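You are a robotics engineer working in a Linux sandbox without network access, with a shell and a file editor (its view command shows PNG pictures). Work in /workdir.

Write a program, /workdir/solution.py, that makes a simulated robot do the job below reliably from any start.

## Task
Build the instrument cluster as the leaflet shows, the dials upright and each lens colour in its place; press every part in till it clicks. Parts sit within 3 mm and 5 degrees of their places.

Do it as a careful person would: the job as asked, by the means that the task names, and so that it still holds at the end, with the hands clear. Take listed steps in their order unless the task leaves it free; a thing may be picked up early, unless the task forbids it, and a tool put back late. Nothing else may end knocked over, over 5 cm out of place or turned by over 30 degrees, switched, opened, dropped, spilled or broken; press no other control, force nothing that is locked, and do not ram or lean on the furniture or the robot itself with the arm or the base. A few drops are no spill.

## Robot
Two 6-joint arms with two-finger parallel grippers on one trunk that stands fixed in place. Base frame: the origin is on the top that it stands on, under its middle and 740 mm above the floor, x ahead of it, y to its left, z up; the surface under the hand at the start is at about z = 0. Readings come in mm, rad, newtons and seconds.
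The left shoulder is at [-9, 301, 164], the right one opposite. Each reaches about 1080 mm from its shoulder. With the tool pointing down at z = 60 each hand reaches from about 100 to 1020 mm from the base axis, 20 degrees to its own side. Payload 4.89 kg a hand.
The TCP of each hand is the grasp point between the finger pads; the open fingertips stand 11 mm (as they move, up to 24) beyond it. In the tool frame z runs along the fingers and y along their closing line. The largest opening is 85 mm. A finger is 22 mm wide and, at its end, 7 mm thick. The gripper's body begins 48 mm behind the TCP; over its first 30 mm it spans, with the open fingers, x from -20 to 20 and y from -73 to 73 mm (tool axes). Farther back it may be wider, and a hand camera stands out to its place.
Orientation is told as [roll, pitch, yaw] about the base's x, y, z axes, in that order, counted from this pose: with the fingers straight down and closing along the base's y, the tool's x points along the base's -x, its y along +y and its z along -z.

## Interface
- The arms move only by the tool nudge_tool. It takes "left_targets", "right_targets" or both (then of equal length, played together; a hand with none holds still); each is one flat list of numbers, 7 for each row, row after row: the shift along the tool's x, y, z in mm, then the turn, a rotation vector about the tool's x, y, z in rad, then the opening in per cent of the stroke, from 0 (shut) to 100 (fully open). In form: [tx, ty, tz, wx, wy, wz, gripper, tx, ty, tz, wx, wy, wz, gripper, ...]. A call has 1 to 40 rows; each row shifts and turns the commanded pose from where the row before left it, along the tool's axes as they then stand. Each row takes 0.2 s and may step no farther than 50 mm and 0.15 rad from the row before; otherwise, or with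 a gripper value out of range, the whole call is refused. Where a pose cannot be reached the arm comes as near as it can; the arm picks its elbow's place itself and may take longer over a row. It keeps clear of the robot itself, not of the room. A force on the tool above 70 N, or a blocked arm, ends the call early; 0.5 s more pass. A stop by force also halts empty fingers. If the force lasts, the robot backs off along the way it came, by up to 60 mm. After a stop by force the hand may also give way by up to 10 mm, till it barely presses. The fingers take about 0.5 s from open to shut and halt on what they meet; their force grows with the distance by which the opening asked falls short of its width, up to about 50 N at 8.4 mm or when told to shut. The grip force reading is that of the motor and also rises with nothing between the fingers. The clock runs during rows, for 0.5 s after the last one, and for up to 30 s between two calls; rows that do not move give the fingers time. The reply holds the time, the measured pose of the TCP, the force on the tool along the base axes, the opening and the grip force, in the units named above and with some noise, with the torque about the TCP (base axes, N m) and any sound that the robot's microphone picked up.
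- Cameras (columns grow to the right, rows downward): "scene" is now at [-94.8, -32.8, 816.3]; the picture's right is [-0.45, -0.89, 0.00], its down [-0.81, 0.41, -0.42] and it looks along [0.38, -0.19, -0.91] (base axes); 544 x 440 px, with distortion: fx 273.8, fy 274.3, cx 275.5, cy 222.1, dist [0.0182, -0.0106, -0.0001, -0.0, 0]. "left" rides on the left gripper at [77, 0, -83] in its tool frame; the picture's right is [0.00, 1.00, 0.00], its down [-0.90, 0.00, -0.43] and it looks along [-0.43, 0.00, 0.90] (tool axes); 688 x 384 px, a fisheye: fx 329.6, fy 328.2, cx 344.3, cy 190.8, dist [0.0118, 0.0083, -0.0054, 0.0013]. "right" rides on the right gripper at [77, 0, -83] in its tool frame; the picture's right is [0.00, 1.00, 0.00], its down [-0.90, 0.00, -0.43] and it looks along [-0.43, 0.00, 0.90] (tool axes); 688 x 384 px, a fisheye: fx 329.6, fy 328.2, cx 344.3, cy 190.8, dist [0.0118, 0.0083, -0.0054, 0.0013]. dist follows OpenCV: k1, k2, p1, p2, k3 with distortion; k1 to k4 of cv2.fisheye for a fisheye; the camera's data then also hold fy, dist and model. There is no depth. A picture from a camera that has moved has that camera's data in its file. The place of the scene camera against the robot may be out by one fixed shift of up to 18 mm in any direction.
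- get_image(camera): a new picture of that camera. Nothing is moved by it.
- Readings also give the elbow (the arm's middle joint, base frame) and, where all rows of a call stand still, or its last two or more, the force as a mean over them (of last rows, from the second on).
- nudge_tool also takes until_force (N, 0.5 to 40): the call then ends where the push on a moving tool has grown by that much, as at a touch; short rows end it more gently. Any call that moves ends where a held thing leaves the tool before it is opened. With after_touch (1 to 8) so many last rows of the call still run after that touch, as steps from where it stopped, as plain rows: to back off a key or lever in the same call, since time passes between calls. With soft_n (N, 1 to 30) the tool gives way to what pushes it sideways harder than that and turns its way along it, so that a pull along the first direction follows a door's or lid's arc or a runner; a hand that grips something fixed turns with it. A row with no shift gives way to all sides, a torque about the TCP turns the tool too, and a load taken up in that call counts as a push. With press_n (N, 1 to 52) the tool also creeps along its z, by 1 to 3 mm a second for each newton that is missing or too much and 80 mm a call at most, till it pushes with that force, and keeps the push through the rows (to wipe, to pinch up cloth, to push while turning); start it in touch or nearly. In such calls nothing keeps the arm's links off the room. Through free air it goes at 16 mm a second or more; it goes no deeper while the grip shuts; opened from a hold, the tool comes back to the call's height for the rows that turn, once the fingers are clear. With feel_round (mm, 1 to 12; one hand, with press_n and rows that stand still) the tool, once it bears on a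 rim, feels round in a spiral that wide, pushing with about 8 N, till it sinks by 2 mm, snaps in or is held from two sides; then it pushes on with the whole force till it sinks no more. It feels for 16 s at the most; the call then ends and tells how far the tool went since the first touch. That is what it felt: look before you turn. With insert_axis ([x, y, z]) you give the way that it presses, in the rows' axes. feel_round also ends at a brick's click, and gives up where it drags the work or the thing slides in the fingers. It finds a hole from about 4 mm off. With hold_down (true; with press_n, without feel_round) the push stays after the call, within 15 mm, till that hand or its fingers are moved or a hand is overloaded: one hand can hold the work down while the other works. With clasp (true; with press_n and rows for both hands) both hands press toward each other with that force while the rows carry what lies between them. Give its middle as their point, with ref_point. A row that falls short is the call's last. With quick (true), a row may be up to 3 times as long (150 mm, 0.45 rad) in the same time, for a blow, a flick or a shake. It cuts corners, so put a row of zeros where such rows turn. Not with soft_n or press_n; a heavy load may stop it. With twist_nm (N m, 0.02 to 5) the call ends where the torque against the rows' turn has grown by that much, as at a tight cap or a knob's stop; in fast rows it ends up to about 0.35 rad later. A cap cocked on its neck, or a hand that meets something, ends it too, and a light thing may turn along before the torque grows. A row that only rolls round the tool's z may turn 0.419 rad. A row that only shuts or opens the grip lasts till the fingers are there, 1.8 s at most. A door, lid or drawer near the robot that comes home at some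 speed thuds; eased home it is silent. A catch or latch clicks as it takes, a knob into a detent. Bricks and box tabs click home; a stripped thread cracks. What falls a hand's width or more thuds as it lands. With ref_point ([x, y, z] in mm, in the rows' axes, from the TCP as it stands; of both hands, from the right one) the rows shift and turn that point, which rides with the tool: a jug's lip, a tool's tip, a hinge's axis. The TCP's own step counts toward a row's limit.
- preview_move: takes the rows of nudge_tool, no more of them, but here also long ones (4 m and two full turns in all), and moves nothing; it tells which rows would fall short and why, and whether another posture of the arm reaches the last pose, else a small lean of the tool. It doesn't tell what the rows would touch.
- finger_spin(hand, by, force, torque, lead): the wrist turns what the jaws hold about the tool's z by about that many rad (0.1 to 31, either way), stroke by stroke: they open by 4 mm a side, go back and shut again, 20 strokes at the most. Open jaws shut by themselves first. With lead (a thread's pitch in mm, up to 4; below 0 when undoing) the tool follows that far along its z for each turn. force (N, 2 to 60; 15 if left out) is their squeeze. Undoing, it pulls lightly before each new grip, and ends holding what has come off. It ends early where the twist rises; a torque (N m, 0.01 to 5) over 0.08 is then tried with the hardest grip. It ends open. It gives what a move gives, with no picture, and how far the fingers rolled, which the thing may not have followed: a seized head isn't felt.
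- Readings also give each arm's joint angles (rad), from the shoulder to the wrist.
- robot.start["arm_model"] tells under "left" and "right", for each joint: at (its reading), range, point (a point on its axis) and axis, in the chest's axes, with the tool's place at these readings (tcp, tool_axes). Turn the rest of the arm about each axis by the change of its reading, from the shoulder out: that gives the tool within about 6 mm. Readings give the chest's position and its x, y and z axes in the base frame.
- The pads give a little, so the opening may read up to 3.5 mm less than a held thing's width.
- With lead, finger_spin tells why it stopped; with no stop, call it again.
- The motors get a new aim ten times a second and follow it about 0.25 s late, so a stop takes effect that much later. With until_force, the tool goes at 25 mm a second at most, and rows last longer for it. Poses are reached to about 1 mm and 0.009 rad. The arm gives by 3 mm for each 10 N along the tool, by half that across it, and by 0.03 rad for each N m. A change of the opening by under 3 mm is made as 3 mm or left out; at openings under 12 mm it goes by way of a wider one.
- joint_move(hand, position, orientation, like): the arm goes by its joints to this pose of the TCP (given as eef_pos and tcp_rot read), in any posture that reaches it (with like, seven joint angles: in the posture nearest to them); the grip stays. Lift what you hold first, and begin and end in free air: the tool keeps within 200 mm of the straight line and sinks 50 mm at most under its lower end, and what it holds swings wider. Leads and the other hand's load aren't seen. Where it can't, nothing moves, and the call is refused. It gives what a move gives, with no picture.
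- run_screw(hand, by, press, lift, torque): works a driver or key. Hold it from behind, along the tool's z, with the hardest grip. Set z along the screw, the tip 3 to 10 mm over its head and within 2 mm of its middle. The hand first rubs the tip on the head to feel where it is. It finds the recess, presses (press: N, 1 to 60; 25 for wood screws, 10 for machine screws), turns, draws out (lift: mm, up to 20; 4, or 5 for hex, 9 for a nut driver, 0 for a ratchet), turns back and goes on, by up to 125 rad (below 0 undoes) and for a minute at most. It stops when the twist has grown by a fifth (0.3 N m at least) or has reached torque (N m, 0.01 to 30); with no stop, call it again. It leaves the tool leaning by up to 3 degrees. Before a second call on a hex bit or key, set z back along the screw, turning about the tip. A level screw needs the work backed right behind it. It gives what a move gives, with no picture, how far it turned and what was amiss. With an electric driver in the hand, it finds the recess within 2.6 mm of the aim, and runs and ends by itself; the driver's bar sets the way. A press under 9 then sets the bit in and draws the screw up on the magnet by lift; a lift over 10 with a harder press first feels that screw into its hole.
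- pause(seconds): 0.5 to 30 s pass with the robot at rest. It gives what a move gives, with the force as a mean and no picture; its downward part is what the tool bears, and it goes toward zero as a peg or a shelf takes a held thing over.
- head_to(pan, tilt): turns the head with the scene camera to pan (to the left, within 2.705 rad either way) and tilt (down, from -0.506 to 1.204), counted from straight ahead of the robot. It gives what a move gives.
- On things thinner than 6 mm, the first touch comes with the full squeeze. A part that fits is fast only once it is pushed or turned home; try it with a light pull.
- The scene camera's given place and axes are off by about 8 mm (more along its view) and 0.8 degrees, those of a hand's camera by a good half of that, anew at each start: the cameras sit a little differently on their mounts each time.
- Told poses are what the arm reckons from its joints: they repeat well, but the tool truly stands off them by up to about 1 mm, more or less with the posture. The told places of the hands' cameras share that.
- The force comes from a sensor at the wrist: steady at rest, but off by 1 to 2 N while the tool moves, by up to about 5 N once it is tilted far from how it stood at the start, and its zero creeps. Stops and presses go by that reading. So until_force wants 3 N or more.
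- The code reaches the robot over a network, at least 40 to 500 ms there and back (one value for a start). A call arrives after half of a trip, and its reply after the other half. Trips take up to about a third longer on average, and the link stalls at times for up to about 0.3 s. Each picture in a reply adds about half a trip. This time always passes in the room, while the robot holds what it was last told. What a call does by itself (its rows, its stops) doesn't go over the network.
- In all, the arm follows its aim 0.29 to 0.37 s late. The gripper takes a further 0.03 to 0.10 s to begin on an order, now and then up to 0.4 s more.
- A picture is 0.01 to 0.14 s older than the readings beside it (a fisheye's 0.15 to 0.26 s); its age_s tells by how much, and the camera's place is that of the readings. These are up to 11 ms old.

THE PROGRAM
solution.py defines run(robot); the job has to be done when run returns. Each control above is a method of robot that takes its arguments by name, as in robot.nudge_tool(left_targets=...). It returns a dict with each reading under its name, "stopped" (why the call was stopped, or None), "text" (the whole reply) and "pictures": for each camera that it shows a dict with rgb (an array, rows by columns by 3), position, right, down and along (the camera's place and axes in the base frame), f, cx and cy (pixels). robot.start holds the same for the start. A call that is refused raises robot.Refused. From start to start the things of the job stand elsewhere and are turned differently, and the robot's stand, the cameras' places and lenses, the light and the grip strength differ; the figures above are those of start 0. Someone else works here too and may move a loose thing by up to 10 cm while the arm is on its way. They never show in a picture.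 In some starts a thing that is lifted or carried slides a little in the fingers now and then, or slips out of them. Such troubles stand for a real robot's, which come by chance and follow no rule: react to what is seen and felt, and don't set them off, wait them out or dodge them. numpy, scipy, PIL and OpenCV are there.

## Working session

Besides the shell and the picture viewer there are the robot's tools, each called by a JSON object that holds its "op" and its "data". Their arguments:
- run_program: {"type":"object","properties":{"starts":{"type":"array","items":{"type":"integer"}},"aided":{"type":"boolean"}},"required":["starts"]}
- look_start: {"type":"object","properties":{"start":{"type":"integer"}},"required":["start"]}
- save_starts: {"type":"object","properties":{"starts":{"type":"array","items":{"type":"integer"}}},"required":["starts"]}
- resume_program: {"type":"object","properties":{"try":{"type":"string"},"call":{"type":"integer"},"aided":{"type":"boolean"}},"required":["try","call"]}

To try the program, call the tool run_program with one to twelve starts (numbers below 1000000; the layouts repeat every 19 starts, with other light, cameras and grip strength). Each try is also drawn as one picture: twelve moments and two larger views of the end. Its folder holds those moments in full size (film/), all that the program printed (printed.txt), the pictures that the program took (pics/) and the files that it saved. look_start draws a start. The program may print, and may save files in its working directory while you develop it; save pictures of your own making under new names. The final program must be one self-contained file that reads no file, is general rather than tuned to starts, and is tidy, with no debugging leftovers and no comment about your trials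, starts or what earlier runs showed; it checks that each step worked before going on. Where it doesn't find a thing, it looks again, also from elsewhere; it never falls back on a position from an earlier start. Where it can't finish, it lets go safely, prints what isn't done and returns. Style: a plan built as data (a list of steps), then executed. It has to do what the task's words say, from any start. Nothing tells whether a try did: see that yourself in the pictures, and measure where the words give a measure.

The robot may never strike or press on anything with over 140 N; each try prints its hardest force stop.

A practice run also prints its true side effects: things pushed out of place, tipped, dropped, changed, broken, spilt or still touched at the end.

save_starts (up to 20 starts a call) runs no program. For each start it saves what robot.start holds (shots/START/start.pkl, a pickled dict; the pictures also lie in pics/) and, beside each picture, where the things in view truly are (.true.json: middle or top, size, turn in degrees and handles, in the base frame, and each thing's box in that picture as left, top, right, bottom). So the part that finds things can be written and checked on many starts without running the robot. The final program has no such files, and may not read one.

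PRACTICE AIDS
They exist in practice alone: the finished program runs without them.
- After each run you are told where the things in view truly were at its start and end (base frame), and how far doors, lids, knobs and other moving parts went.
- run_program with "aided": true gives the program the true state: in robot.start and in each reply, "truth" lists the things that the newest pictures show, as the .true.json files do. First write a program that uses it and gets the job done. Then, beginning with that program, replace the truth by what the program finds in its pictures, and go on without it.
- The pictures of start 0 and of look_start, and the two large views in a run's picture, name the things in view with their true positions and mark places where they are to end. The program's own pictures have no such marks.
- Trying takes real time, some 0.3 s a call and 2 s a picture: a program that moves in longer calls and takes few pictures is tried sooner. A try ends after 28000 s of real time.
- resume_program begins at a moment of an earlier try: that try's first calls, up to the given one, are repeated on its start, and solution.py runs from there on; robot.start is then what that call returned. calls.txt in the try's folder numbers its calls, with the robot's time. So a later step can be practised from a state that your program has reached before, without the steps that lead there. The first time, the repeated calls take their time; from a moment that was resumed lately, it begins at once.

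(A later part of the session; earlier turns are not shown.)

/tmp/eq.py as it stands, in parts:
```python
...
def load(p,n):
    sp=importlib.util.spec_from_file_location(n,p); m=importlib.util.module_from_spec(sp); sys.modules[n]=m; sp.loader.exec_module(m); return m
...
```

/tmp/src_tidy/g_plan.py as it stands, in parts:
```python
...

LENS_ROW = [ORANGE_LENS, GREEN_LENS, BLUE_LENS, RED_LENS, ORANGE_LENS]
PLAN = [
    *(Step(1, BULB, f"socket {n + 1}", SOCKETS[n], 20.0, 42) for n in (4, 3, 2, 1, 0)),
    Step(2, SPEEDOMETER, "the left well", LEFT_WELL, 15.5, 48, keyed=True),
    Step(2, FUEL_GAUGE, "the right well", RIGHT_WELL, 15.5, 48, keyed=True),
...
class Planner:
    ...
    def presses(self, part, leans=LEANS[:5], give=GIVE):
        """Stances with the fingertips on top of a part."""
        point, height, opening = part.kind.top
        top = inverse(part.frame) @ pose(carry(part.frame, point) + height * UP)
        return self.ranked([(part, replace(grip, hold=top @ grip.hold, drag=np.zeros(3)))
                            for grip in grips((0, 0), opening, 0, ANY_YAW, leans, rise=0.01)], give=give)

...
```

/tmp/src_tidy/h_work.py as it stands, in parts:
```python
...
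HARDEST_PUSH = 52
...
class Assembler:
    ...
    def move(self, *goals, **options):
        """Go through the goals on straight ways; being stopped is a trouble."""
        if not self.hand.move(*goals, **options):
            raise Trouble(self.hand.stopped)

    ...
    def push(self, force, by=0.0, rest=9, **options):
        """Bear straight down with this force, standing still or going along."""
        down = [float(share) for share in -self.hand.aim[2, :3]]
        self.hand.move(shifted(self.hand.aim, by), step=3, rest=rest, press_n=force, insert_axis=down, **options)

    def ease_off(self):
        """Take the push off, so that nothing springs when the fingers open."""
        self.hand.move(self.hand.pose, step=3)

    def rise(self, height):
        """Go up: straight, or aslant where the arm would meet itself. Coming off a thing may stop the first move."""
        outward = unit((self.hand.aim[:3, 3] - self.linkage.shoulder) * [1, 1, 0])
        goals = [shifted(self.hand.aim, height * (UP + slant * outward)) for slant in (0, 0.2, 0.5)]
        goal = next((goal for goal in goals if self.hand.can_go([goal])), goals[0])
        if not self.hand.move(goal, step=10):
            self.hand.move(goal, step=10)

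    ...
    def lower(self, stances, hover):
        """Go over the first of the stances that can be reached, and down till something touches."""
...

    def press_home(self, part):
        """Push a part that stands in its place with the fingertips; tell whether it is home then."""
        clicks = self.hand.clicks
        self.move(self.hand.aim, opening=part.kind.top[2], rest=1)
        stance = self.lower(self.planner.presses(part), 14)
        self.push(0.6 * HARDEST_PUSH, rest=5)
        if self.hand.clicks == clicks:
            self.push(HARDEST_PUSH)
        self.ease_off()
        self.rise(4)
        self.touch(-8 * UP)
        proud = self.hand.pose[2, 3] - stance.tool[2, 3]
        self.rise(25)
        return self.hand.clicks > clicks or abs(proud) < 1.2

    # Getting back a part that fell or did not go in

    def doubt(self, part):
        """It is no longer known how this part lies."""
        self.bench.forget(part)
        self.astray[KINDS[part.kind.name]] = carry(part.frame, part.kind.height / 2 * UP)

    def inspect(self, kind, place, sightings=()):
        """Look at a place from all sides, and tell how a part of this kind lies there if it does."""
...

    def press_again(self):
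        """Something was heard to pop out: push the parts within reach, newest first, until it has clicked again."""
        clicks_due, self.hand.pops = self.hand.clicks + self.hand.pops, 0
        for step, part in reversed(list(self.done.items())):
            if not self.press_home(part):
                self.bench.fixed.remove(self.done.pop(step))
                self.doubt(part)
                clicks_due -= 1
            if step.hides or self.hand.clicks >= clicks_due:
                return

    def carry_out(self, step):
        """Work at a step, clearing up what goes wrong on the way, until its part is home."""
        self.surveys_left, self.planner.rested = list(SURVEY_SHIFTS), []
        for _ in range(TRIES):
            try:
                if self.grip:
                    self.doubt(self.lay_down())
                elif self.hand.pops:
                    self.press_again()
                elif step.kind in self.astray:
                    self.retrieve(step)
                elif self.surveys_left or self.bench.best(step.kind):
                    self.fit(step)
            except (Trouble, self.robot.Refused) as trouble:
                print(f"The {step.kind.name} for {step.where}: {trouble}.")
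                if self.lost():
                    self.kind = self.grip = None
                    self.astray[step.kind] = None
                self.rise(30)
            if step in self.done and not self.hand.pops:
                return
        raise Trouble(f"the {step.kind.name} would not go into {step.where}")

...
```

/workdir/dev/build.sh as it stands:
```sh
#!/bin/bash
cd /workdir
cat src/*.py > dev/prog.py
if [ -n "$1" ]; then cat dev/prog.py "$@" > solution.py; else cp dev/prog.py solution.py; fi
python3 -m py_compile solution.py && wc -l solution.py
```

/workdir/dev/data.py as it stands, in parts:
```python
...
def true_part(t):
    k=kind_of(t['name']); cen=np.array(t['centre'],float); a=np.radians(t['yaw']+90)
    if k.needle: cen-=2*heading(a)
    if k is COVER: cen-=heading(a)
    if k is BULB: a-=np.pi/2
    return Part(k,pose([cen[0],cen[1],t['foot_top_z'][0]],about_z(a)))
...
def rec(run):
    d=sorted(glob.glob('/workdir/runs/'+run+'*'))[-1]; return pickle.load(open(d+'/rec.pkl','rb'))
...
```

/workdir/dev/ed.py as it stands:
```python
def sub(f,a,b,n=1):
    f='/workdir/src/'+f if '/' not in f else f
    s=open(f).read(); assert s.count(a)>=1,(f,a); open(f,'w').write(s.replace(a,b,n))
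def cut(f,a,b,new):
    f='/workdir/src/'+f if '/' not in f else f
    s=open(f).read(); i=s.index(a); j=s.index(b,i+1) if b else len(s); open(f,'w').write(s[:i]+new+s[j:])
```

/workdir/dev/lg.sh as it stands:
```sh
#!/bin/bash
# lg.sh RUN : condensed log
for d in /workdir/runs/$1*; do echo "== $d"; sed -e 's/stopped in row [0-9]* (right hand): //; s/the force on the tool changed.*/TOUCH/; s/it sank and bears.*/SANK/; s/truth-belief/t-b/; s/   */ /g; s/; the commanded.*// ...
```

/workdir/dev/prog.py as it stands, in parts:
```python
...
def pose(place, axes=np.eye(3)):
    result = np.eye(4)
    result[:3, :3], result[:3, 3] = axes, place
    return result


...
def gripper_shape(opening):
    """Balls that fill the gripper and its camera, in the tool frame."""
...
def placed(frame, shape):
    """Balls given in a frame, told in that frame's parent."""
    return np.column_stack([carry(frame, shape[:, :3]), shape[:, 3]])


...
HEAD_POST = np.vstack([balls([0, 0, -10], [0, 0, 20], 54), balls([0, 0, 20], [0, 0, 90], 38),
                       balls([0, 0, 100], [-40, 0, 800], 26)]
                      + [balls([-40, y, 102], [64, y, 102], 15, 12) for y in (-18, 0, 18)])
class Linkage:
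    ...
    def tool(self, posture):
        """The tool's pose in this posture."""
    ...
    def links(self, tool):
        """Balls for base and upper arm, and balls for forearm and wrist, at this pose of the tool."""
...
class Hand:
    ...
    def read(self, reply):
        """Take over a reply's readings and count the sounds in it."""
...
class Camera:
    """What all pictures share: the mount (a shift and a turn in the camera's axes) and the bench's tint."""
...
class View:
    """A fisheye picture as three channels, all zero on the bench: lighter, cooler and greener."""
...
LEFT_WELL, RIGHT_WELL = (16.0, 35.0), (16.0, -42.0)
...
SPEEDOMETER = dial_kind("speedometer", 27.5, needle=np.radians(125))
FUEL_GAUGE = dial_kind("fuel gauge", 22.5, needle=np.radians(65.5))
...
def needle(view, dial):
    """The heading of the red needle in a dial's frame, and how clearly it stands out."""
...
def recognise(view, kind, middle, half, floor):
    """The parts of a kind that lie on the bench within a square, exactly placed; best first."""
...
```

```bash
cd /workdir; dev/build.sh; cd dev; cat > y1.py <<'EOF'
from data import *
import re
from multiprocessing import Pool
cv2.setNumThreads(1)
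def one(d):
    L=open(d+'/log.txt').read().split('\n'); R=pickle.load(open(d+'/rec.pkl','rb')); S=pickle.load(open(d+'/states.pkl','rb')); out=[]
    things=lambda r:(r['truth']['things'] if isinstance(r['truth'],dict) else r['truth']) or []
    for kind,w in((SPEEDOMETER,'w55 fit1'),(FUEL_GAUGE,'w45 fit1')):
        t=[l for l in L if 'take at' in l and w in l]
        if not t: continue
        n=int(t[-1].split()[0]); r=[r for r in R if r['n']<=n][-1]; st=S[min(S)]
        cam=Camera(*st['cam']); v=View(r['pic'],r['tool'],cam,np.vstack([*LK.links(r['tool']),HEAD_POST,placed(r['tool'],gripper_shape(round(r['width'])))]))
        tr=[x for x in things(r) if x['name']==kind.name]
        if not tr: continue
        tp=true_part(tr[0]); p=recognise(v,kind,tp.place,30,st['floor'])
        fin=[x for q in R if q['n']>n+8 for x in things(q) if x['name']==kind.name]
        if p and fin: out.append((d[8:],kind.name[:4],round((np.degrees(p[0].yaw-tp.yaw)+180)%360-180,1),fin[-1]['yaw']+90,round(np.degrees(np.arctan2(st['fixed'][0][1][1,0],st['fixed'][0][1][0,0])),1),round(needle(v,p[0])[1],2),round(np.linalg.norm(v.place-tp.place)),r['n'],(p[0].place-tp.place)[:2].round(1).tolist()))
    return out
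if __name__=='__main__':
    o=sum(Pool(2).map(one,sorted(sum([glob.glob('../runs/%s*'%p) for p in sys.argv[1:]],[]))),[])
    for k in('spee','fuel'):
        a=np.array([x[2:5] for x in o if x[1]==k]); print(k,len(a),'percep,final,housing mean',a.mean(0).round(2),'sd',a.std(0).round(2),'corr',np.corrcoef(a[:,0],a[:,1])[0,1].round(2),'resid sd',(a[:,0]+a[:,1]).std().round(2))
    for x in sorted(o,key=lambda x:-abs(x[3]))[:12]: print(*x)
EOF
python3 y1.py 030 033 045 047 051 054
```

```text
1997 solution.py
spee 51 percep,final,housing mean [0.16 0.67 0.05] sd [0.73 1.28 0.06] corr -0.62 resid sd 1.01
fuel 51 percep,final,housing mean [0.15 0.75 0.05] sd [1.03 1.4  0.06] corr -0.65 resid sd 1.07
054_start122 fuel 0.3 -4.0 0.0 0.26 203 343 [0.8, 0.5]
030_start74 spee -1.8 3.0 0.0 0.24 213 291 [1.0, 0.3]
033_start85 fuel 0.0 -3.0 -0.0 0.24 198 272 [-0.4, -0.5]
033_start96 fuel -1.3 3.0 0.1 0.24 206 298 [0.1, 0.5]
047_start106 fuel -1.1 3.0 0.1 0.21 199 265 [0.0, -0.4]
047_start98 spee 0.9 -3.0 0.0 0.27 200 231 [0.3, -0.2]
051_start112 fuel -1.6 3.0 0.0 0.27 205 301 [-0.7, -0.6]
054_start118 fuel -2.2 3.0 -0.0 0.21 206 355 [0.1, -0.7]
030_start74 fuel -1.8 2.0 0.0 0.17 216 310 [-0.1, -0.6]
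030_start76 spee 0.7 -2.0 0.0 0.25 197 237 [0.6, -0.0]
030_start77 fuel -1.1 2.0 0.0 0.27 206 245 [0.4, 0.4]
030_start79 spee 0.7 2.0 0.1 0.33 199 227 [0.2, 0.1]
```

```bash
cd /workdir; for r in 054_start122 033_start85; do dev/lg.sh $r | sed -n '/STEP fuel/,/STEP cover/p' | cut -c1-150; done; dev/lg.sh 047_start98 | sed -n '/STEP speedo/,/STEP fuel/p' | cut -c1-150; cd dev; python3 - <<'EOF'
import pickle
for d,name in(('054_start122','fuel gauge'),('033_start85','fuel gauge'),('047_start98','speedometer')):
    R=pickle.load(open('../runs/%s/rec.pkl'%d,'rb')); last=None
    for r in R:
        for x in (r['truth']['things'] if isinstance(r['truth'],dict) else r['truth']) or []:
            if x['name']==name and (x['centre'],x['yaw'])!=last: last=(x['centre'],x['yaw']); print(d,r['n'],last)
EOF
```

```text
 339 564 STEP fuel gauge the right well
 343 570 take at [441 11 1] az53 lean0.00 w45 fit1 edge0 room5.0 free40 score 0.96
 346 577 down miss [ 0.2 -0.3 -0.3] fuel gauge free40
 348 578 gripped 45.5
 351 586 {'until_force': 5} [ 354.7 -296.8 63.9] F [-1. -0. 1.] w 45.3 [] TOUCH
 351 586 lowered at [ 355 -297 17] az-49 lean0.00 w45 fit1 edge0 room5.0 free40 miss [ 0.2 0. 11.7]
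 352 590 {'press_n': 48, 'feel_round': 4} [ 354.8 -296.6 57. ] F [-1. -1. 2.] w 45.3 ['heard: snap'] SANK
 353 591 release miss [-0.3 0.3 4.8] F [-2. -1. 1.]
 356 594 STEP cover the housing
 268 542 STEP fuel gauge the right well
 272 548 take at [228 64 1] az73 lean0.00 w45 fit1 edge0 room5.0 free40 score 0.97
 276 557 gripped 45.6
 279 564 {'until_force': 5} [ 353.9 -296.6 62.1] F [ 0. -0. 0.] w 45.3 [] TOUCH
 279 564 lowered at [ 354 -297 16] az-230 lean0.00 w45 fit1 edge0 room5.0 free40 miss [0.1 0.1 9.6]
 280 568 {'press_n': 48, 'feel_round': 4} [ 353.9 -296.7 55.1] F [3. 0. 0.] w 45.3 ['heard: snap'] SANK
 281 570 release miss [-0.2 0.2 2.6] F [1. 0. 1.]
 283 572 STEP cover the housing
 227 465 STEP speedometer the left well
 231 474 take at [228 46 1] az57 lean0.00 w55 fit1 edge0 room5.0 free40 score 0.95
 235 483 gripped 55.8
 242 496 {'until_force': 5} [ 354.9 -219.3 61.1] F [0. 0. 1.] w 55.8 [] TOUCH
 242 496 lowered at [ 354 -220 16] az37 lean0.00 w55 fit1 edge0 room5.0 free40 miss [ 0.5 0.2 10.4]
 243 506 {'press_n': 48, 'feel_round': 4} [ 353.3 -220.3 44.2] F [-1. -1. 1.] w 55.1 [] SANK
 244 509 {'press_n': 52} [ 353.3 -220.4 43.7] F [-13. -4. 51.] w 55.1 [] 
 245 511 release miss [-2.7 -2. -6.5] F [3. 0. 6.]
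 257 531 {'until_force': 5} [ 354.4 -219.5 66.8] F [-0. 0. 0.] w 38.1 [] TOUCH
 257 531 lowered at [ 354 -220 16] DRAG[0. 0. 0.] az15 lean0.00 w37 fit0 edge0 room5.0 free40 miss [0.1 0.3 1.8]
 258 534 {'press_n': 52} [ 354.7 -219.4 65.1] F [-13. -3. 52.] w 36.7 ['heard: snap'] 
 260 537 {} [ 352.2 -220.1 67.2] F [-0. 0. 0.] w 37.1 [] the held thing left the tool
 262 540 {'until_force': 5} [ 355. -219.6 65.6] F [-1. 1. 2.] w 35.4 [] TOUCH
 263 541 PRESS_HOME speedometer True
 263 541 STEP fuel gauge the right well
054_start122 6 ([440.0, 12.0, 13.0], 13.0)
054_start122 360 ([356.0, -297.0, 29.0], -94.0)
033_start85 6 ([229.0, 63.0, 13.0], -147.0)
033_start85 287 ([356.0, -297.0, 29.0], -93.0)
047_start98 6 ([230.0, 47.0, 13.0], -71.0)
047_start98 267 ([356.0, -220.0, 29.0], -93.0)
```

```bash
cd /workdir/dev; python3 - <<'EOF'
from ed import *
g='g_plan.py'; h='h_work.py'
sub(g,'''LENS_ROW = [''','''SHORT_OF_LIP = (LEFT_WELL[0] - 0.8, LEFT_WELL[1])  # the speedometer's key barely clears the housing's far lip
LENS_ROW = [''')
sub(g,'"the left well", LEFT_WELL,','"the left well", SHORT_OF_LIP,')
cut(h,'    def press_home(self, part):','    # Getting back a part','''    def press_home(self, part, was_home=False):
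        """Push a part that stands in its place with the fingertips; tell whether it is home then.

        Only a click proves that, unless the part has clicked before and still stands as high as it should."""
        clicks = self.hand.clicks
        self.move(self.hand.aim, opening=part.kind.top[2], rest=1)
        stance = self.lower(self.planner.presses(part), 14)
        level = abs(self.hand.pose[2, 3] - stance.tool[2, 3]) < 2.5
        self.push(0.6 * HARDEST_PUSH, rest=5)
        if self.hand.clicks == clicks:
            self.push(HARDEST_PUSH)
        self.ease_off()
        self.rise(25)
        return self.hand.clicks > clicks or was_home and level

''')
cut(h,'    def press_again(self):','    def carry_out','''    def reopen(self, step):
        """Take a step that was done for undone."""
        part = self.done.pop(step)
        self.bench.fixed.remove(part)
        self.doubt(part)

    def press_again(self):
        """Something was heard to pop out: push the parts within reach, newest first, until it has clicked again.

        If none clicks and none is amiss, the newest one is put in anew."""
        clicks, self.hand.pops = self.hand.clicks, 0
        newest_first = list(reversed(self.done))
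        for step in newest_first:
            if not self.press_home(self.done[step], was_home=True):
                return self.reopen(step)
            if self.hand.clicks > clicks:
                return
            if step.hides:
                break
        if newest_first:
            self.reopen(newest_first[0])

''')
EOF
sed -n '/def reopen/,$p' ../src/h_work.py; grep -n "pop" ../runs/023*/log.txt | head
```

```text
    def reopen(self, step):
        """Take a step that was done for undone."""
        part = self.done.pop(step)
        self.bench.fixed.remove(part)
        self.doubt(part)

    def press_again(self):
        """Something was heard to pop out: push the parts within reach, newest first, until it has clicked again.

        If none clicks and none is amiss, the newest one is put in anew."""
        clicks, self.hand.pops = self.hand.clicks, 0
        newest_first = list(reversed(self.done))
        for step in newest_first:
            if not self.press_home(self.done[step], was_home=True):
                return self.reopen(step)
            if self.hand.clicks > clicks:
                return
            if step.hides:
                break
        if newest_first:
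            self.reopen(newest_first[0])

    def carry_out(self, step):
        """Work at a step, clearing up what goes wrong on the way, until its part is home."""
        self.surveys_left, self.planner.rested = list(SURVEY_SHIFTS), []
        for _ in range(TRIES):
            try:
                if self.grip:
                    self.doubt(self.lay_down())
                elif self.hand.pops:
                    self.press_again()
                elif step.kind in self.astray:
                    self.retrieve(step)
                elif self.surveys_left or self.bench.best(step.kind):
                    self.fit(step)
            except (Trouble, self.robot.Refused) as trouble:
                print(f"The {step.kind.name} for {step.where}: {trouble}.")
                if self.lost():
                    self.kind = self.grip = None
                    self.astray[step.kind] = None
                self.rise(30)
            if step in self.done and not self.hand.pops:
                return
        raise Trouble(f"the {step.kind.name} would not go into {step.where}")

    def withdraw(self):
        """Let go of what is still held, as low as it will go, and take the hand clear."""
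        if self.grip:
            self.touch(-self.hand.aim[2, 3] * UP)
            self.hand.move(self.hand.aim, opening=self.grip.width + 8, rest=1)
        self.rise(max(0, 180 - self.hand.aim[2, 3]))


def run(robot):
    """Do the steps of the plan in their order, and tell which of them are left undone."""
    assembler = Assembler(robot)
    try:
        assembler.prepare()
        while len(assembler.done) < len(PLAN):
            assembler.carry_out(next(step for step in PLAN if step not in assembler.done))
    except (Trouble, robot.Refused) as trouble:
        print(f"Stopped: {trouble}.")
    assembler.withdraw()
    for step in PLAN:
        if step not in assembler.done:
            print(f"Not done: the {step.kind.name} is not in {step.where}.")
57: 481   916     {} [ 305.8 -223.9   75. ] F [-0. -2.  4.] w 26.0 ['heard: pop'] 
```

```bash
cd /workdir; ls src dev; wc -l src/*.py
```

```text
dev:
base0.py
base1.py
build.sh
cal4.pkl
cal7.pkl
d1.py
d2.py
d3.py
d4.py
d5.py
data.py
det.pkl
e1.py
ed.py
lay.py
lg.sh
ls.sh
lt.sh
m1.py
m2.py
m3.py
m4.py
m5.py
m6.py
map_c.pkl
map_d.pkl
mkcases.py
p1.py
p10.py
p11.py
p12.py
p2.py
p3.py
p4.py
p5.py
p6.py
p7.py
p8.py
p9.py
prog.py
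q1.py
q10.py
q11.py
q2.py
q3.py
q4.py
q5.py
q6.py
q7.py
q8.py
q9.py
resume.sh
s1.py
s2.py
s3.py
sheet.py
stray.py
sv.py
t_close.py
t_drop.py
t_log.py
t_map.py
t_prep.py
t_survey.py
t_topple.py
tools.py
v.py
y1.py
z0.py

src:
a_geometry.py
b_arm.py
c_view.py
d_parts.py
e_find.py
e_stray.py
f_bench.py
g_plan.py
h_work.py
    88 src/a_geometry.py
   207 src/b_arm.py
   126 src/c_view.py
   360 src/d_parts.py
   164 src/e_find.py
   250 src/e_stray.py
    98 src/f_bench.py
   223 src/g_plan.py
   493 src/h_work.py
  2009 total
```

```bash
cd /workdir; cat src/h_work.py
```

```text
# ---------------------------------------------------------------------------------------------
# Doing the work
# ---------------------------------------------------------------------------------------------

CAMERA_PLACE, CAMERA_AXIS = np.array([77.0, 0.0, -83.0]), np.array([-0.43, 0.0, 0.903])
# Places of the camera over the bench, and shifts of them all for a second and third look
SURVEY = [(420, -480), (420, -250), (420, -20), (240, 0), (120, -10), (90, -200), (240, -250), (240, -480), (130, -570)]
SURVEY_SHIFTS = [(0, 0), (30, 50), (-20, -40)]
# Sides from which to look at a place: yaw, lean and distance
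HOUSING_LOOKS = [(0, 0.1, 230), (0, 0.45, 180), (0.8, 0.6, 210), (1.57, 0, 190), (1.2, 0.3, 200),
                 (0, -0.15, 200), (-0.8, 0.6, 210), (-1.57, 0, 190), (-1.2, 0.3, 200)]
STRAY_LOOKS = [(0, 0.3, 170), (0, -0.3, 170), (1.3, -0.3, 170), (2.5, -0.3, 170), (-1.3, -0.3, 170), (-2.5, -0.3, 170),
               (0, 0.9, 190)]
BEFORE_HOUSING = (-110, 0, 0)
PARKED_REACH, PARKED_HEIGHT = 280, 640
TRIES = 16
PLAIN_FIT = 1.3
HARDEST_PUSH = 52


def aimed(camera_place, axes):
    """The tool's pose, with these axes, that puts the camera at a place."""
    return pose(camera_place - axes @ CAMERA_PLACE, axes)


def overhead(place):
    """Poses with the camera straight over a place."""
    return [aimed(place + 190 * UP, attitude(yaw, lean)) for lean in (0.25, 0.5) for yaw in (0, 0.8, -0.8, 1.6)]


class Assembler:
    """Carries out the steps of the plan.

    kind, grip and width tell what the hand holds. done maps each finished step to its part. astray maps the
    kind of a part that is not known to lie properly to where it was last, or to None if that is unknown."""

    def __init__(self, robot):
        self.robot, self.hand, self.linkage = robot, Hand(robot, "right"), Linkage(robot.start, "right")
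        self.camera, self.bench = Camera(), Bench()
        self.planner = Planner(self.linkage, self.bench)
        self.kind = self.grip = self.width = None
        self.done, self.astray, self.memories, self.surveys_left, self.vain = {}, {}, [], [], []

    # Moving and looking

    def shape(self):
        """Balls that fill the hand and its load."""
        if self.grip:
            return np.vstack([gripper_shape(self.grip.width), load_shape(self.kind, self.grip)])
        return gripper_shape(self.hand.opening)

    def lost(self):
        """Tell whether the load has left the fingers."""
        return self.grip and self.hand.width < 0.5 * self.width

    def move(self, *goals, **options):
        """Go through the goals on straight ways; being stopped is a trouble."""
        if not self.hand.move(*goals, **options):
            raise Trouble(self.hand.stopped)

    def go(self, goal, then=()):
        """Move to the goal, if there is a way and the poses after it can be reached too."""
        if self.bench.room(self.linkage.links(goal)[1]) < 3:
            return False
        if not self.grip and self.bench.room(placed(goal, self.shape())) < 3:
            return False
        for way in itertools.islice(self.planner.ways(self.hand.aim, goal, self.shape(), bool(self.grip)), 3):
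            if self.hand.can_go([*way, *then]):
                self.move(*way, step=20 if self.grip else 45, rest=1)
                return True
        return False

    def touch(self, by):
        """Move slowly until something resists."""
        self.hand.move(shifted(self.hand.aim, by), step=3, until_force=5)

    def push(self, force, by=0.0, rest=9, **options):
        """Bear straight down with this force, standing still or going along."""
        down = [float(share) for share in -self.hand.aim[2, :3]]
        self.hand.move(shifted(self.hand.aim, by), step=3, rest=rest, press_n=force, insert_axis=down, **options)

    def ease_off(self):
        """Take the push off, so that nothing springs when the fingers open."""
        self.hand.move(self.hand.pose, step=3)

    def rise(self, height):
        """Go up: straight, or aslant where the arm would meet itself. Coming off a thing may stop the first move."""
        outward = unit((self.hand.aim[:3, 3] - self.linkage.shoulder) * [1, 1, 0])
        goals = [shifted(self.hand.aim, height * (UP + slant * outward)) for slant in (0, 0.2, 0.5)]
        goal = next((goal for goal in goals if self.hand.can_go([goal])), goals[0])
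        if not self.hand.move(goal, step=10):
            self.hand.move(goal, step=10)

    def look(self):
        """A picture taken at rest, with the robot itself masked out."""
        self.move(self.hand.aim)
        tool = self.hand.pose
        gripper = placed(tool, gripper_shape(round(self.hand.width)))
        shape = np.vstack([*self.linkage.links(tool), self.linkage.others, gripper])
        return View(self.robot.get_image(camera="right")["pictures"]["right"], tool, self.camera, shape)

    def look_round(self, place, looks):
        """Pictures of a place from those of the sides that can be reached."""
        self.hand.opening = STROKE
        tools = [aimed(place - distance * attitude(yaw, lean) @ CAMERA_AXIS, attitude(yaw, lean))
                 for yaw, lean, distance in looks]
        return [self.look() for tool in tools if self.go(tool)]

    def survey(self, shift):
        """Pictures of the whole bench from above."""
        self.move(shifted(self.hand.aim, max(0, 130 - self.hand.aim[2, 3]) * UP), opening=STROKE)
        views = []
        for place in SURVEY:
            way = self.linkage.swing(self.hand.aim, aimed(np.r_[np.add(place, shift), 330], attitude(0, 0.25)))
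            if self.hand.can_go(way):
                self.move(*way, rest=1)
                views.append(self.look())
        return views

    def park_left_arm(self):
        """Fold the idle arm up out of the way. It does not pan, so that its shoulder sweeps over nothing."""
        hand, linkage = Hand(self.robot, "left"), Linkage(self.robot.start, "left")
        posture = linkage.posture(hand.pose)
        posture[1:3] = PARKED_REACH, PARKED_HEIGHT
        raised = shifted(hand.pose, 100 * UP)
        if not hand.move(raised, *linkage.swing(raised, linkage.tool(posture)), rest=1):
            raise Trouble("the left arm does not get out of the way")
        self.linkage.others = np.vstack([HEAD_POST, linkage.links(hand.pose)[0]])

    def prepare(self):
        """Get to know the workplace; if the pictures do not tell, look again from other places."""
        self.park_left_arm()
        for shift in SURVEY_SHIFTS:
            try:
                self.camera, self.bench.floor = Camera(), 0.0
                return self.map_bench(self.survey(shift))
            except Trouble as trouble:
                print(f"The workplace: {trouble}.")
                self.rise(30)
        raise Trouble("the workplace cannot be made out")

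    def map_bench(self, views):
        """Find the housing, calibrate the camera on it and find what lies round it."""
        housing = find_fixture(HOUSING, views, np.mean(SURVEY, 0), 240, self.bench.floor)
        self.bench.fixed = [housing]
        refine(housing, views, (8, 5))
        self.bench.map_clutter(views)
        close = self.look_round(housing.place + 15 * UP, HOUSING_LOOKS)
        if refine(housing, views + close, (14, 9, 5, 3, 2, 2), calibrate=True) < 0.4:
            raise Trouble("the housing does not look as it should")
        self.bench.floor = housing.place[2]
        rack = find_fixture(RACK, views, carry(housing.frame, BEFORE_HOUSING), 80, self.bench.floor)
        refine(rack, views)
        self.bench.fixed.append(rack)
        self.bench.notice(views)
        self.bench.map_clutter(views + close)
        self.remember(views + close)

    def remember(self, views):
        """Keep pictures to compare later ones with, should a part fall."""
        self.memories += [(view.bared(self.bench.loose), list(self.bench.fixed)) for view in views]

    # Taking a part

    def seek(self, kind):
        """A loose part of this kind; if none is known, survey the bench again from other places."""
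        if not self.bench.best(kind) and self.surveys_left:
            self.bench.notice(self.survey(self.surveys_left.pop(0)))
        if not self.bench.best(kind):
            self.astray[kind] = None
            raise Trouble("it is not to be seen")
        return self.bench.best(kind)

    def sight(self, part):
        """Look for a part where it was: from here, and if that leaves a doubt, from straight above it."""
        def find_again():
            view = self.look()
            seen = [new for new in self.bench.notice([view], part.place, 110) if new.kind is part.kind]
            return next((new for new in seen if new.overlaps(part)), None), is_gone(view, part)

        found, gone = find_again()
        if not found and not gone and any(self.go(tool) for tool in overhead(part.place)):
            found, gone = find_again()
        if not found:
            self.bench.forget(part)
        return found

    def approach(self, step):
        """Come over a part and look at it until the grip chosen still suits what the picture shows."""
        part = None
        for _ in range(5):
            part = part or self.seek(step.kind)
            self.hand.opening = 70.0
            stance = next((stance for stance in itertools.islice(self.planner.takes(step, part), 40)
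                           if self.go(stance.lookout, then=[stance.above(40), stance.tool])), None)
            if not stance:
                self.bench.forget(part)
                raise Trouble("the hand cannot get at it")
            part = self.sight(part)
            now = part and self.planner.stance(part, stance.grip)
            if now and now.room > min(stance.room - 1, 2) and np.linalg.norm(turn_between(now.tool, stance.tool)) < 0.3:
                if apart(self.hand.aim[:3, 3], stance.lookout[:3, 3]) < 3 or self.go(now.lookout):
                    return now
        raise Trouble("it is never where it was seen")

    def come_down(self, stance):
        """Bring the fingers down into a stance, and check that nothing was in their way."""
        above = stance.above(stance.part.kind.height + 8)
        self.planner.tried.append(stance)
        self.move(stance.above(45), opening=stance.opening)
        self.move(above, rest=1)
        self.hand.settle(above, inverse(stance.grip.hold)[:3, 3], np.clip(stance.room / 5, 0.4, 1.0))
        self.touch((stance.tool[2, 3] - self.hand.pose[2, 3]) * stance.way_up)
        if self.hand.pose[2, 3] > stance.tool[2, 3] + 2.5:
            raise Trouble("the fingers came down on something")

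    def drag(self, stance):
        """Draw a part along the bench with the fingertips on its top."""
        self.come_down(stance)
        self.push(8, rest=5)
        self.push(8, by=stance.grip.drag, rest=1)
        self.ease_off()
        self.rise(20)
        stance.part.frame = shifted(stance.part.frame, stance.grip.drag)

    def take(self, stance, tolerance=2.5):
        """Grip a part, and check by the fingers' opening that it is held as planned."""
        part, grip = stance.part, stance.grip
        self.come_down(stance)
        self.move(self.hand.aim, opening=0, rest=1)
        width = self.hand.width
        if abs(width - grip.width) > tolerance:
            if width > 3:
                self.doubt(part)
            self.move(self.hand.aim, opening=stance.opening, rest=1)
            self.move(stance.above(30), step=10)
            raise Trouble(f"the fingers closed to {width:.0f} mm instead of {grip.width:.0f}")
        inside = inverse(self.hand.pose) @ part.frame
        inside[1, 3] = inverse(grip.hold)[1, 3]
        self.kind, self.grip, self.width = part.kind, Grip(inverse(inside), grip.width, grip.lean, grip.fits), width
        self.bench.forget(part)
        self.planner.tried.clear()
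        self.draw_clear()

    def draw_clear(self):
        """Bring the load from under the overhang of the arm's base, and the hand to where it can go straight up."""
        outward = (placed(self.hand.aim, self.shape())[:, :3] - self.linkage.shoulder) * [1, 1, 0]
        distances = np.linalg.norm(outward, axis=1)
        lacking = BASE_OVERHANG + 6 - distances.min()
        if lacking > 0:
            raised = shifted(self.hand.aim, 2 * UP)
            self.move(raised, shifted(raised, lacking * unit(outward[distances.argmin()])), step=8)
        if not self.hand.can_go([shifted(self.hand.aim, 45 * UP)]):
            self.rise(30)

    # Putting it down or in

    def lower(self, stances, hover):
        """Go over the first of the stances that can be reached, and down till something touches."""
        for stance in itertools.islice(stances, 12):
            above = shifted(stance.tool, hover * UP)
            if self.go(above, then=[shifted(stance.tool, -GIVE * UP)]):
                self.hand.settle(above, inverse(stance.grip.hold)[:3, 3])
                self.touch(-(hover + 4) * UP)
                if self.lost():
                    raise Trouble("it slipped out of the fingers")
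                return stance
        raise Trouble("the hand cannot get there")

    def release(self, stance):
        """Open the fingers as far as there is room, and lift them away."""
        self.move(self.hand.aim, opening=stance.opening, rest=1)
        self.kind = self.grip = None
        self.rise(25)

    def lay_down(self):
        """Put the held part on a free place of the bench; give it as it lies there."""
        stance = self.lower(self.planner.rests(self.kind, self.grip, self.hand.aim[:3, 3]), 12)
        self.release(stance)
        self.bench.loose.append(stance.part)
        self.planner.rested.append(stance.part.place)
        return stance.part

    def put_in(self, step):
        """Feel the held part into its place and push; give the part as it stands, and whether it clicked."""
        clicks = self.hand.clicks
        stance = self.lower(self.planner.seats(step, self.grip), step.hover)
        self.push(step.push, feel_round=4)
        wandered = apart(self.hand.pose[:3, 3], stance.tool[:3, 3]) > 6.5
        if self.hand.clicks == clicks and not wandered:
            self.push(HARDEST_PUSH)
        self.ease_off()
        if self.hand.clicks == clicks and (wandered or self.hand.pose[2, 3] > stance.tool[2, 3] + 3):
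            raise Trouble("it does not enter")
        self.release(stance)
        return stance.part, self.hand.clicks > clicks

    def press_home(self, part, was_home=False):
        """Push a part that stands in its place with the fingertips; tell whether it is home then.

        Only a click proves that, unless the part has clicked before and still stands as high as it should."""
        clicks = self.hand.clicks
        self.move(self.hand.aim, opening=part.kind.top[2], rest=1)
        stance = self.lower(self.planner.presses(part), 14)
        level = abs(self.hand.pose[2, 3] - stance.tool[2, 3]) < 2.5
        self.push(0.6 * HARDEST_PUSH, rest=5)
        if self.hand.clicks == clicks:
            self.push(HARDEST_PUSH)
        self.ease_off()
        self.rise(25)
        return self.hand.clicks > clicks or was_home and level

    # Getting back a part that fell or did not go in

    def doubt(self, part):
        """It is no longer known how this part lies."""
        self.bench.forget(part)
        self.astray[KINDS[part.kind.name]] = carry(part.frame, part.kind.height / 2 * UP)

    def inspect(self, kind, place, sightings=()):
        """Look at a place from all sides, and tell how a part of this kind lies there if it does."""
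        known = list(self.bench.loose)
        self.bench.loose.append(Part(kind, pose(place)))
        try:
            close = [Sighting(view, known) for view in self.look_round(place, STRAY_LOOKS)]
        finally:
            self.bench.loose = known
        return fit_stray(kind, place, [*sightings, *close], self.bench.floor)

    def search(self, kind):
        """Go over the bench again to see what is new, and inspect what looks most like the part."""
        self.hand.opening = STROKE
        again = [(self.look(), before, fixed) for before, fixed in self.memories if self.go(before.tool)]
        others = [other for other in LOOSE_KINDS if other not in self.astray]
        self.bench.notice([view for view, _, _ in again[:len(SURVEY)]], kinds=others)
        known = self.bench.fixed + self.bench.loose
        sightings = [Sighting(view, [part for part in known if part not in fixed], before)
                     for view, before, fixed in again]
        leads = []
        for place, newness in new_places(kind, sightings, self.bench)[:6]:
            guess = fit_stray(kind, place, sightings, self.bench.floor)
            bonus = 6 * min(newness, 0.3) - 2 * sum(apart(place, other) < 20 for other in self.vain)
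            leads.append((guess.score + bonus, bonus, place))
        strays = []
        for _, bonus, place in sorted(leads, key=lambda lead: -lead[0])[:3]:
            stray = self.inspect(kind, place, sightings)
            strays.append((stray.score + bonus, stray))
            if stray.score > PLAIN_FIT:
                return stray
        return max((pair for pair in strays if pair[0] > 0.3), key=lambda pair: pair[0], default=(0, None))[1]

    def locate(self, kind):
        """Find a stray: where it was last, or else anywhere on the bench."""
        if self.astray[kind] is not None:
            stray = self.inspect(kind, self.astray[kind])
            if stray.score > PLAIN_FIT:
                return stray
        stray = self.search(kind)
        if not stray:
            del self.astray[kind]
            raise Trouble("it is not to be found")
        return stray

    def retrieve(self, step):
        """Push a stray home if it fell into a seat of its kind; else see to it that it lies properly on the bench."""
        kind = step.kind
        stray = self.locate(kind)
        self.astray[kind] = stray.middle
        for other in (other for other in PLAN if other.kind is kind and other not in self.done):
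            seat = self.planner.seat(other)
            if stray.sits_in(seat, other.keyed) and self.press_home(seat):
                return self.tick_off(other, seat)
        if not stray.tilt and stray.frame[2, 3] < self.bench.floor + 3:
            if any(part.kind is kind for part in self.bench.notice(stray.views[:4], stray.middle, 10)):
                del self.astray[kind]
                return
        self.rescue(step, stray)

    def rescue(self, step, stray):
        """Bring a stray to a free place on the bench and turn it right way up, or as far as one grip allows."""
        parts = stray.parts()
        self.vain.append(stray.middle)
        self.bench.loose.append(parts[0])
        try:
            self.hand.opening = 70.0
            stances = self.planner.rescues(stray, parts) if stray.tilt else self.planner.takes(step, parts[0])
            stance = next((stance for stance in itertools.islice(stances, 30)
                           if self.go(stance.above(45), then=[stance.tool])), None)
            if not stance:
                raise Trouble("the hand cannot get at it")
            if stance.grip.drag is not None:
                self.drag(stance)
                return self.doubt(stance.part)
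            self.take(stance, tolerance=6)
        finally:
            self.bench.forget(parts[0])
        self.vain.clear()
        if stray.tilt:
            left, self.grip = righted(stray.kind, stray.tilt, self.grip)
            self.kind = toppled(stray.kind, left)
        self.doubt(self.lay_down())

    # The steps of the plan

    def tick_off(self, step, part):
        """Note that a step is done; if its part changes the housing's looks, take new pictures to remember."""
        del self.astray[step.kind]
        self.bench.fixed.append(part)
        self.done[step] = part
        if step.hides:
            del self.memories[len(SURVEY):]
            self.remember(self.look_round(self.bench.fixed[0].place + 30 * UP, HOUSING_LOOKS[:4]))

    def fit(self, step):
        """Take a step's part and put it in, or only move it to where that can be done."""
        stance = self.approach(step)
        if stance.grip.drag is not None:
            return self.drag(stance)
        self.take(stance)
        if not self.grip.fits:
            return self.lay_down()
        part, clicked = self.put_in(step)
        self.doubt(part)
        if not clicked and not self.press_home(part):
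            raise Trouble("it did not click")
        self.tick_off(step, part)

    def reopen(self, step):
        """Take a step that was done for undone."""
        part = self.done.pop(step)
        self.bench.fixed.remove(part)
        self.doubt(part)

    def press_again(self):
        """Something was heard to pop out: push the parts within reach, newest first, until it has clicked again.

        If none clicks and none is amiss, the newest one is put in anew."""
        clicks, self.hand.pops = self.hand.clicks, 0
        newest_first = list(reversed(self.done))
        for step in newest_first:
            if not self.press_home(self.done[step], was_home=True):
                return self.reopen(step)
            if self.hand.clicks > clicks:
                return
            if step.hides:
                break
        if newest_first:
            self.reopen(newest_first[0])

    def carry_out(self, step):
        """Work at a step, clearing up what goes wrong on the way, until its part is home."""
        self.surveys_left, self.planner.rested = list(SURVEY_SHIFTS), []
        for _ in range(TRIES):
            try:
                if self.grip:
                    self.doubt(self.lay_down())
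                elif self.hand.pops:
                    self.press_again()
                elif step.kind in self.astray:
                    self.retrieve(step)
                elif self.surveys_left or self.bench.best(step.kind):
                    self.fit(step)
            except (Trouble, self.robot.Refused) as trouble:
                print(f"The {step.kind.name} for {step.where}: {trouble}.")
                if self.lost():
                    self.kind = self.grip = None
                    self.astray[step.kind] = None
                self.rise(30)
            if step in self.done and not self.hand.pops:
                return
        raise Trouble(f"the {step.kind.name} would not go into {step.where}")

    def withdraw(self):
        """Let go of what is still held, as low as it will go, and take the hand clear."""
        if self.grip:
            self.touch(-self.hand.aim[2, 3] * UP)
            self.hand.move(self.hand.aim, opening=self.grip.width + 8, rest=1)
        self.rise(max(0, 180 - self.hand.aim[2, 3]))


def run(robot):
    """Do the steps of the plan in their order, and tell which of them are left undone."""
    assembler = Assembler(robot)
    try:
        assembler.prepare()
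        while len(assembler.done) < len(PLAN):
            assembler.carry_out(next(step for step in PLAN if step not in assembler.done))
    except (Trouble, robot.Refused) as trouble:
        print(f"Stopped: {trouble}.")
    assembler.withdraw()
    for step in PLAN:
        if step not in assembler.done:
            print(f"Not done: the {step.kind.name} is not in {step.where}.")
```

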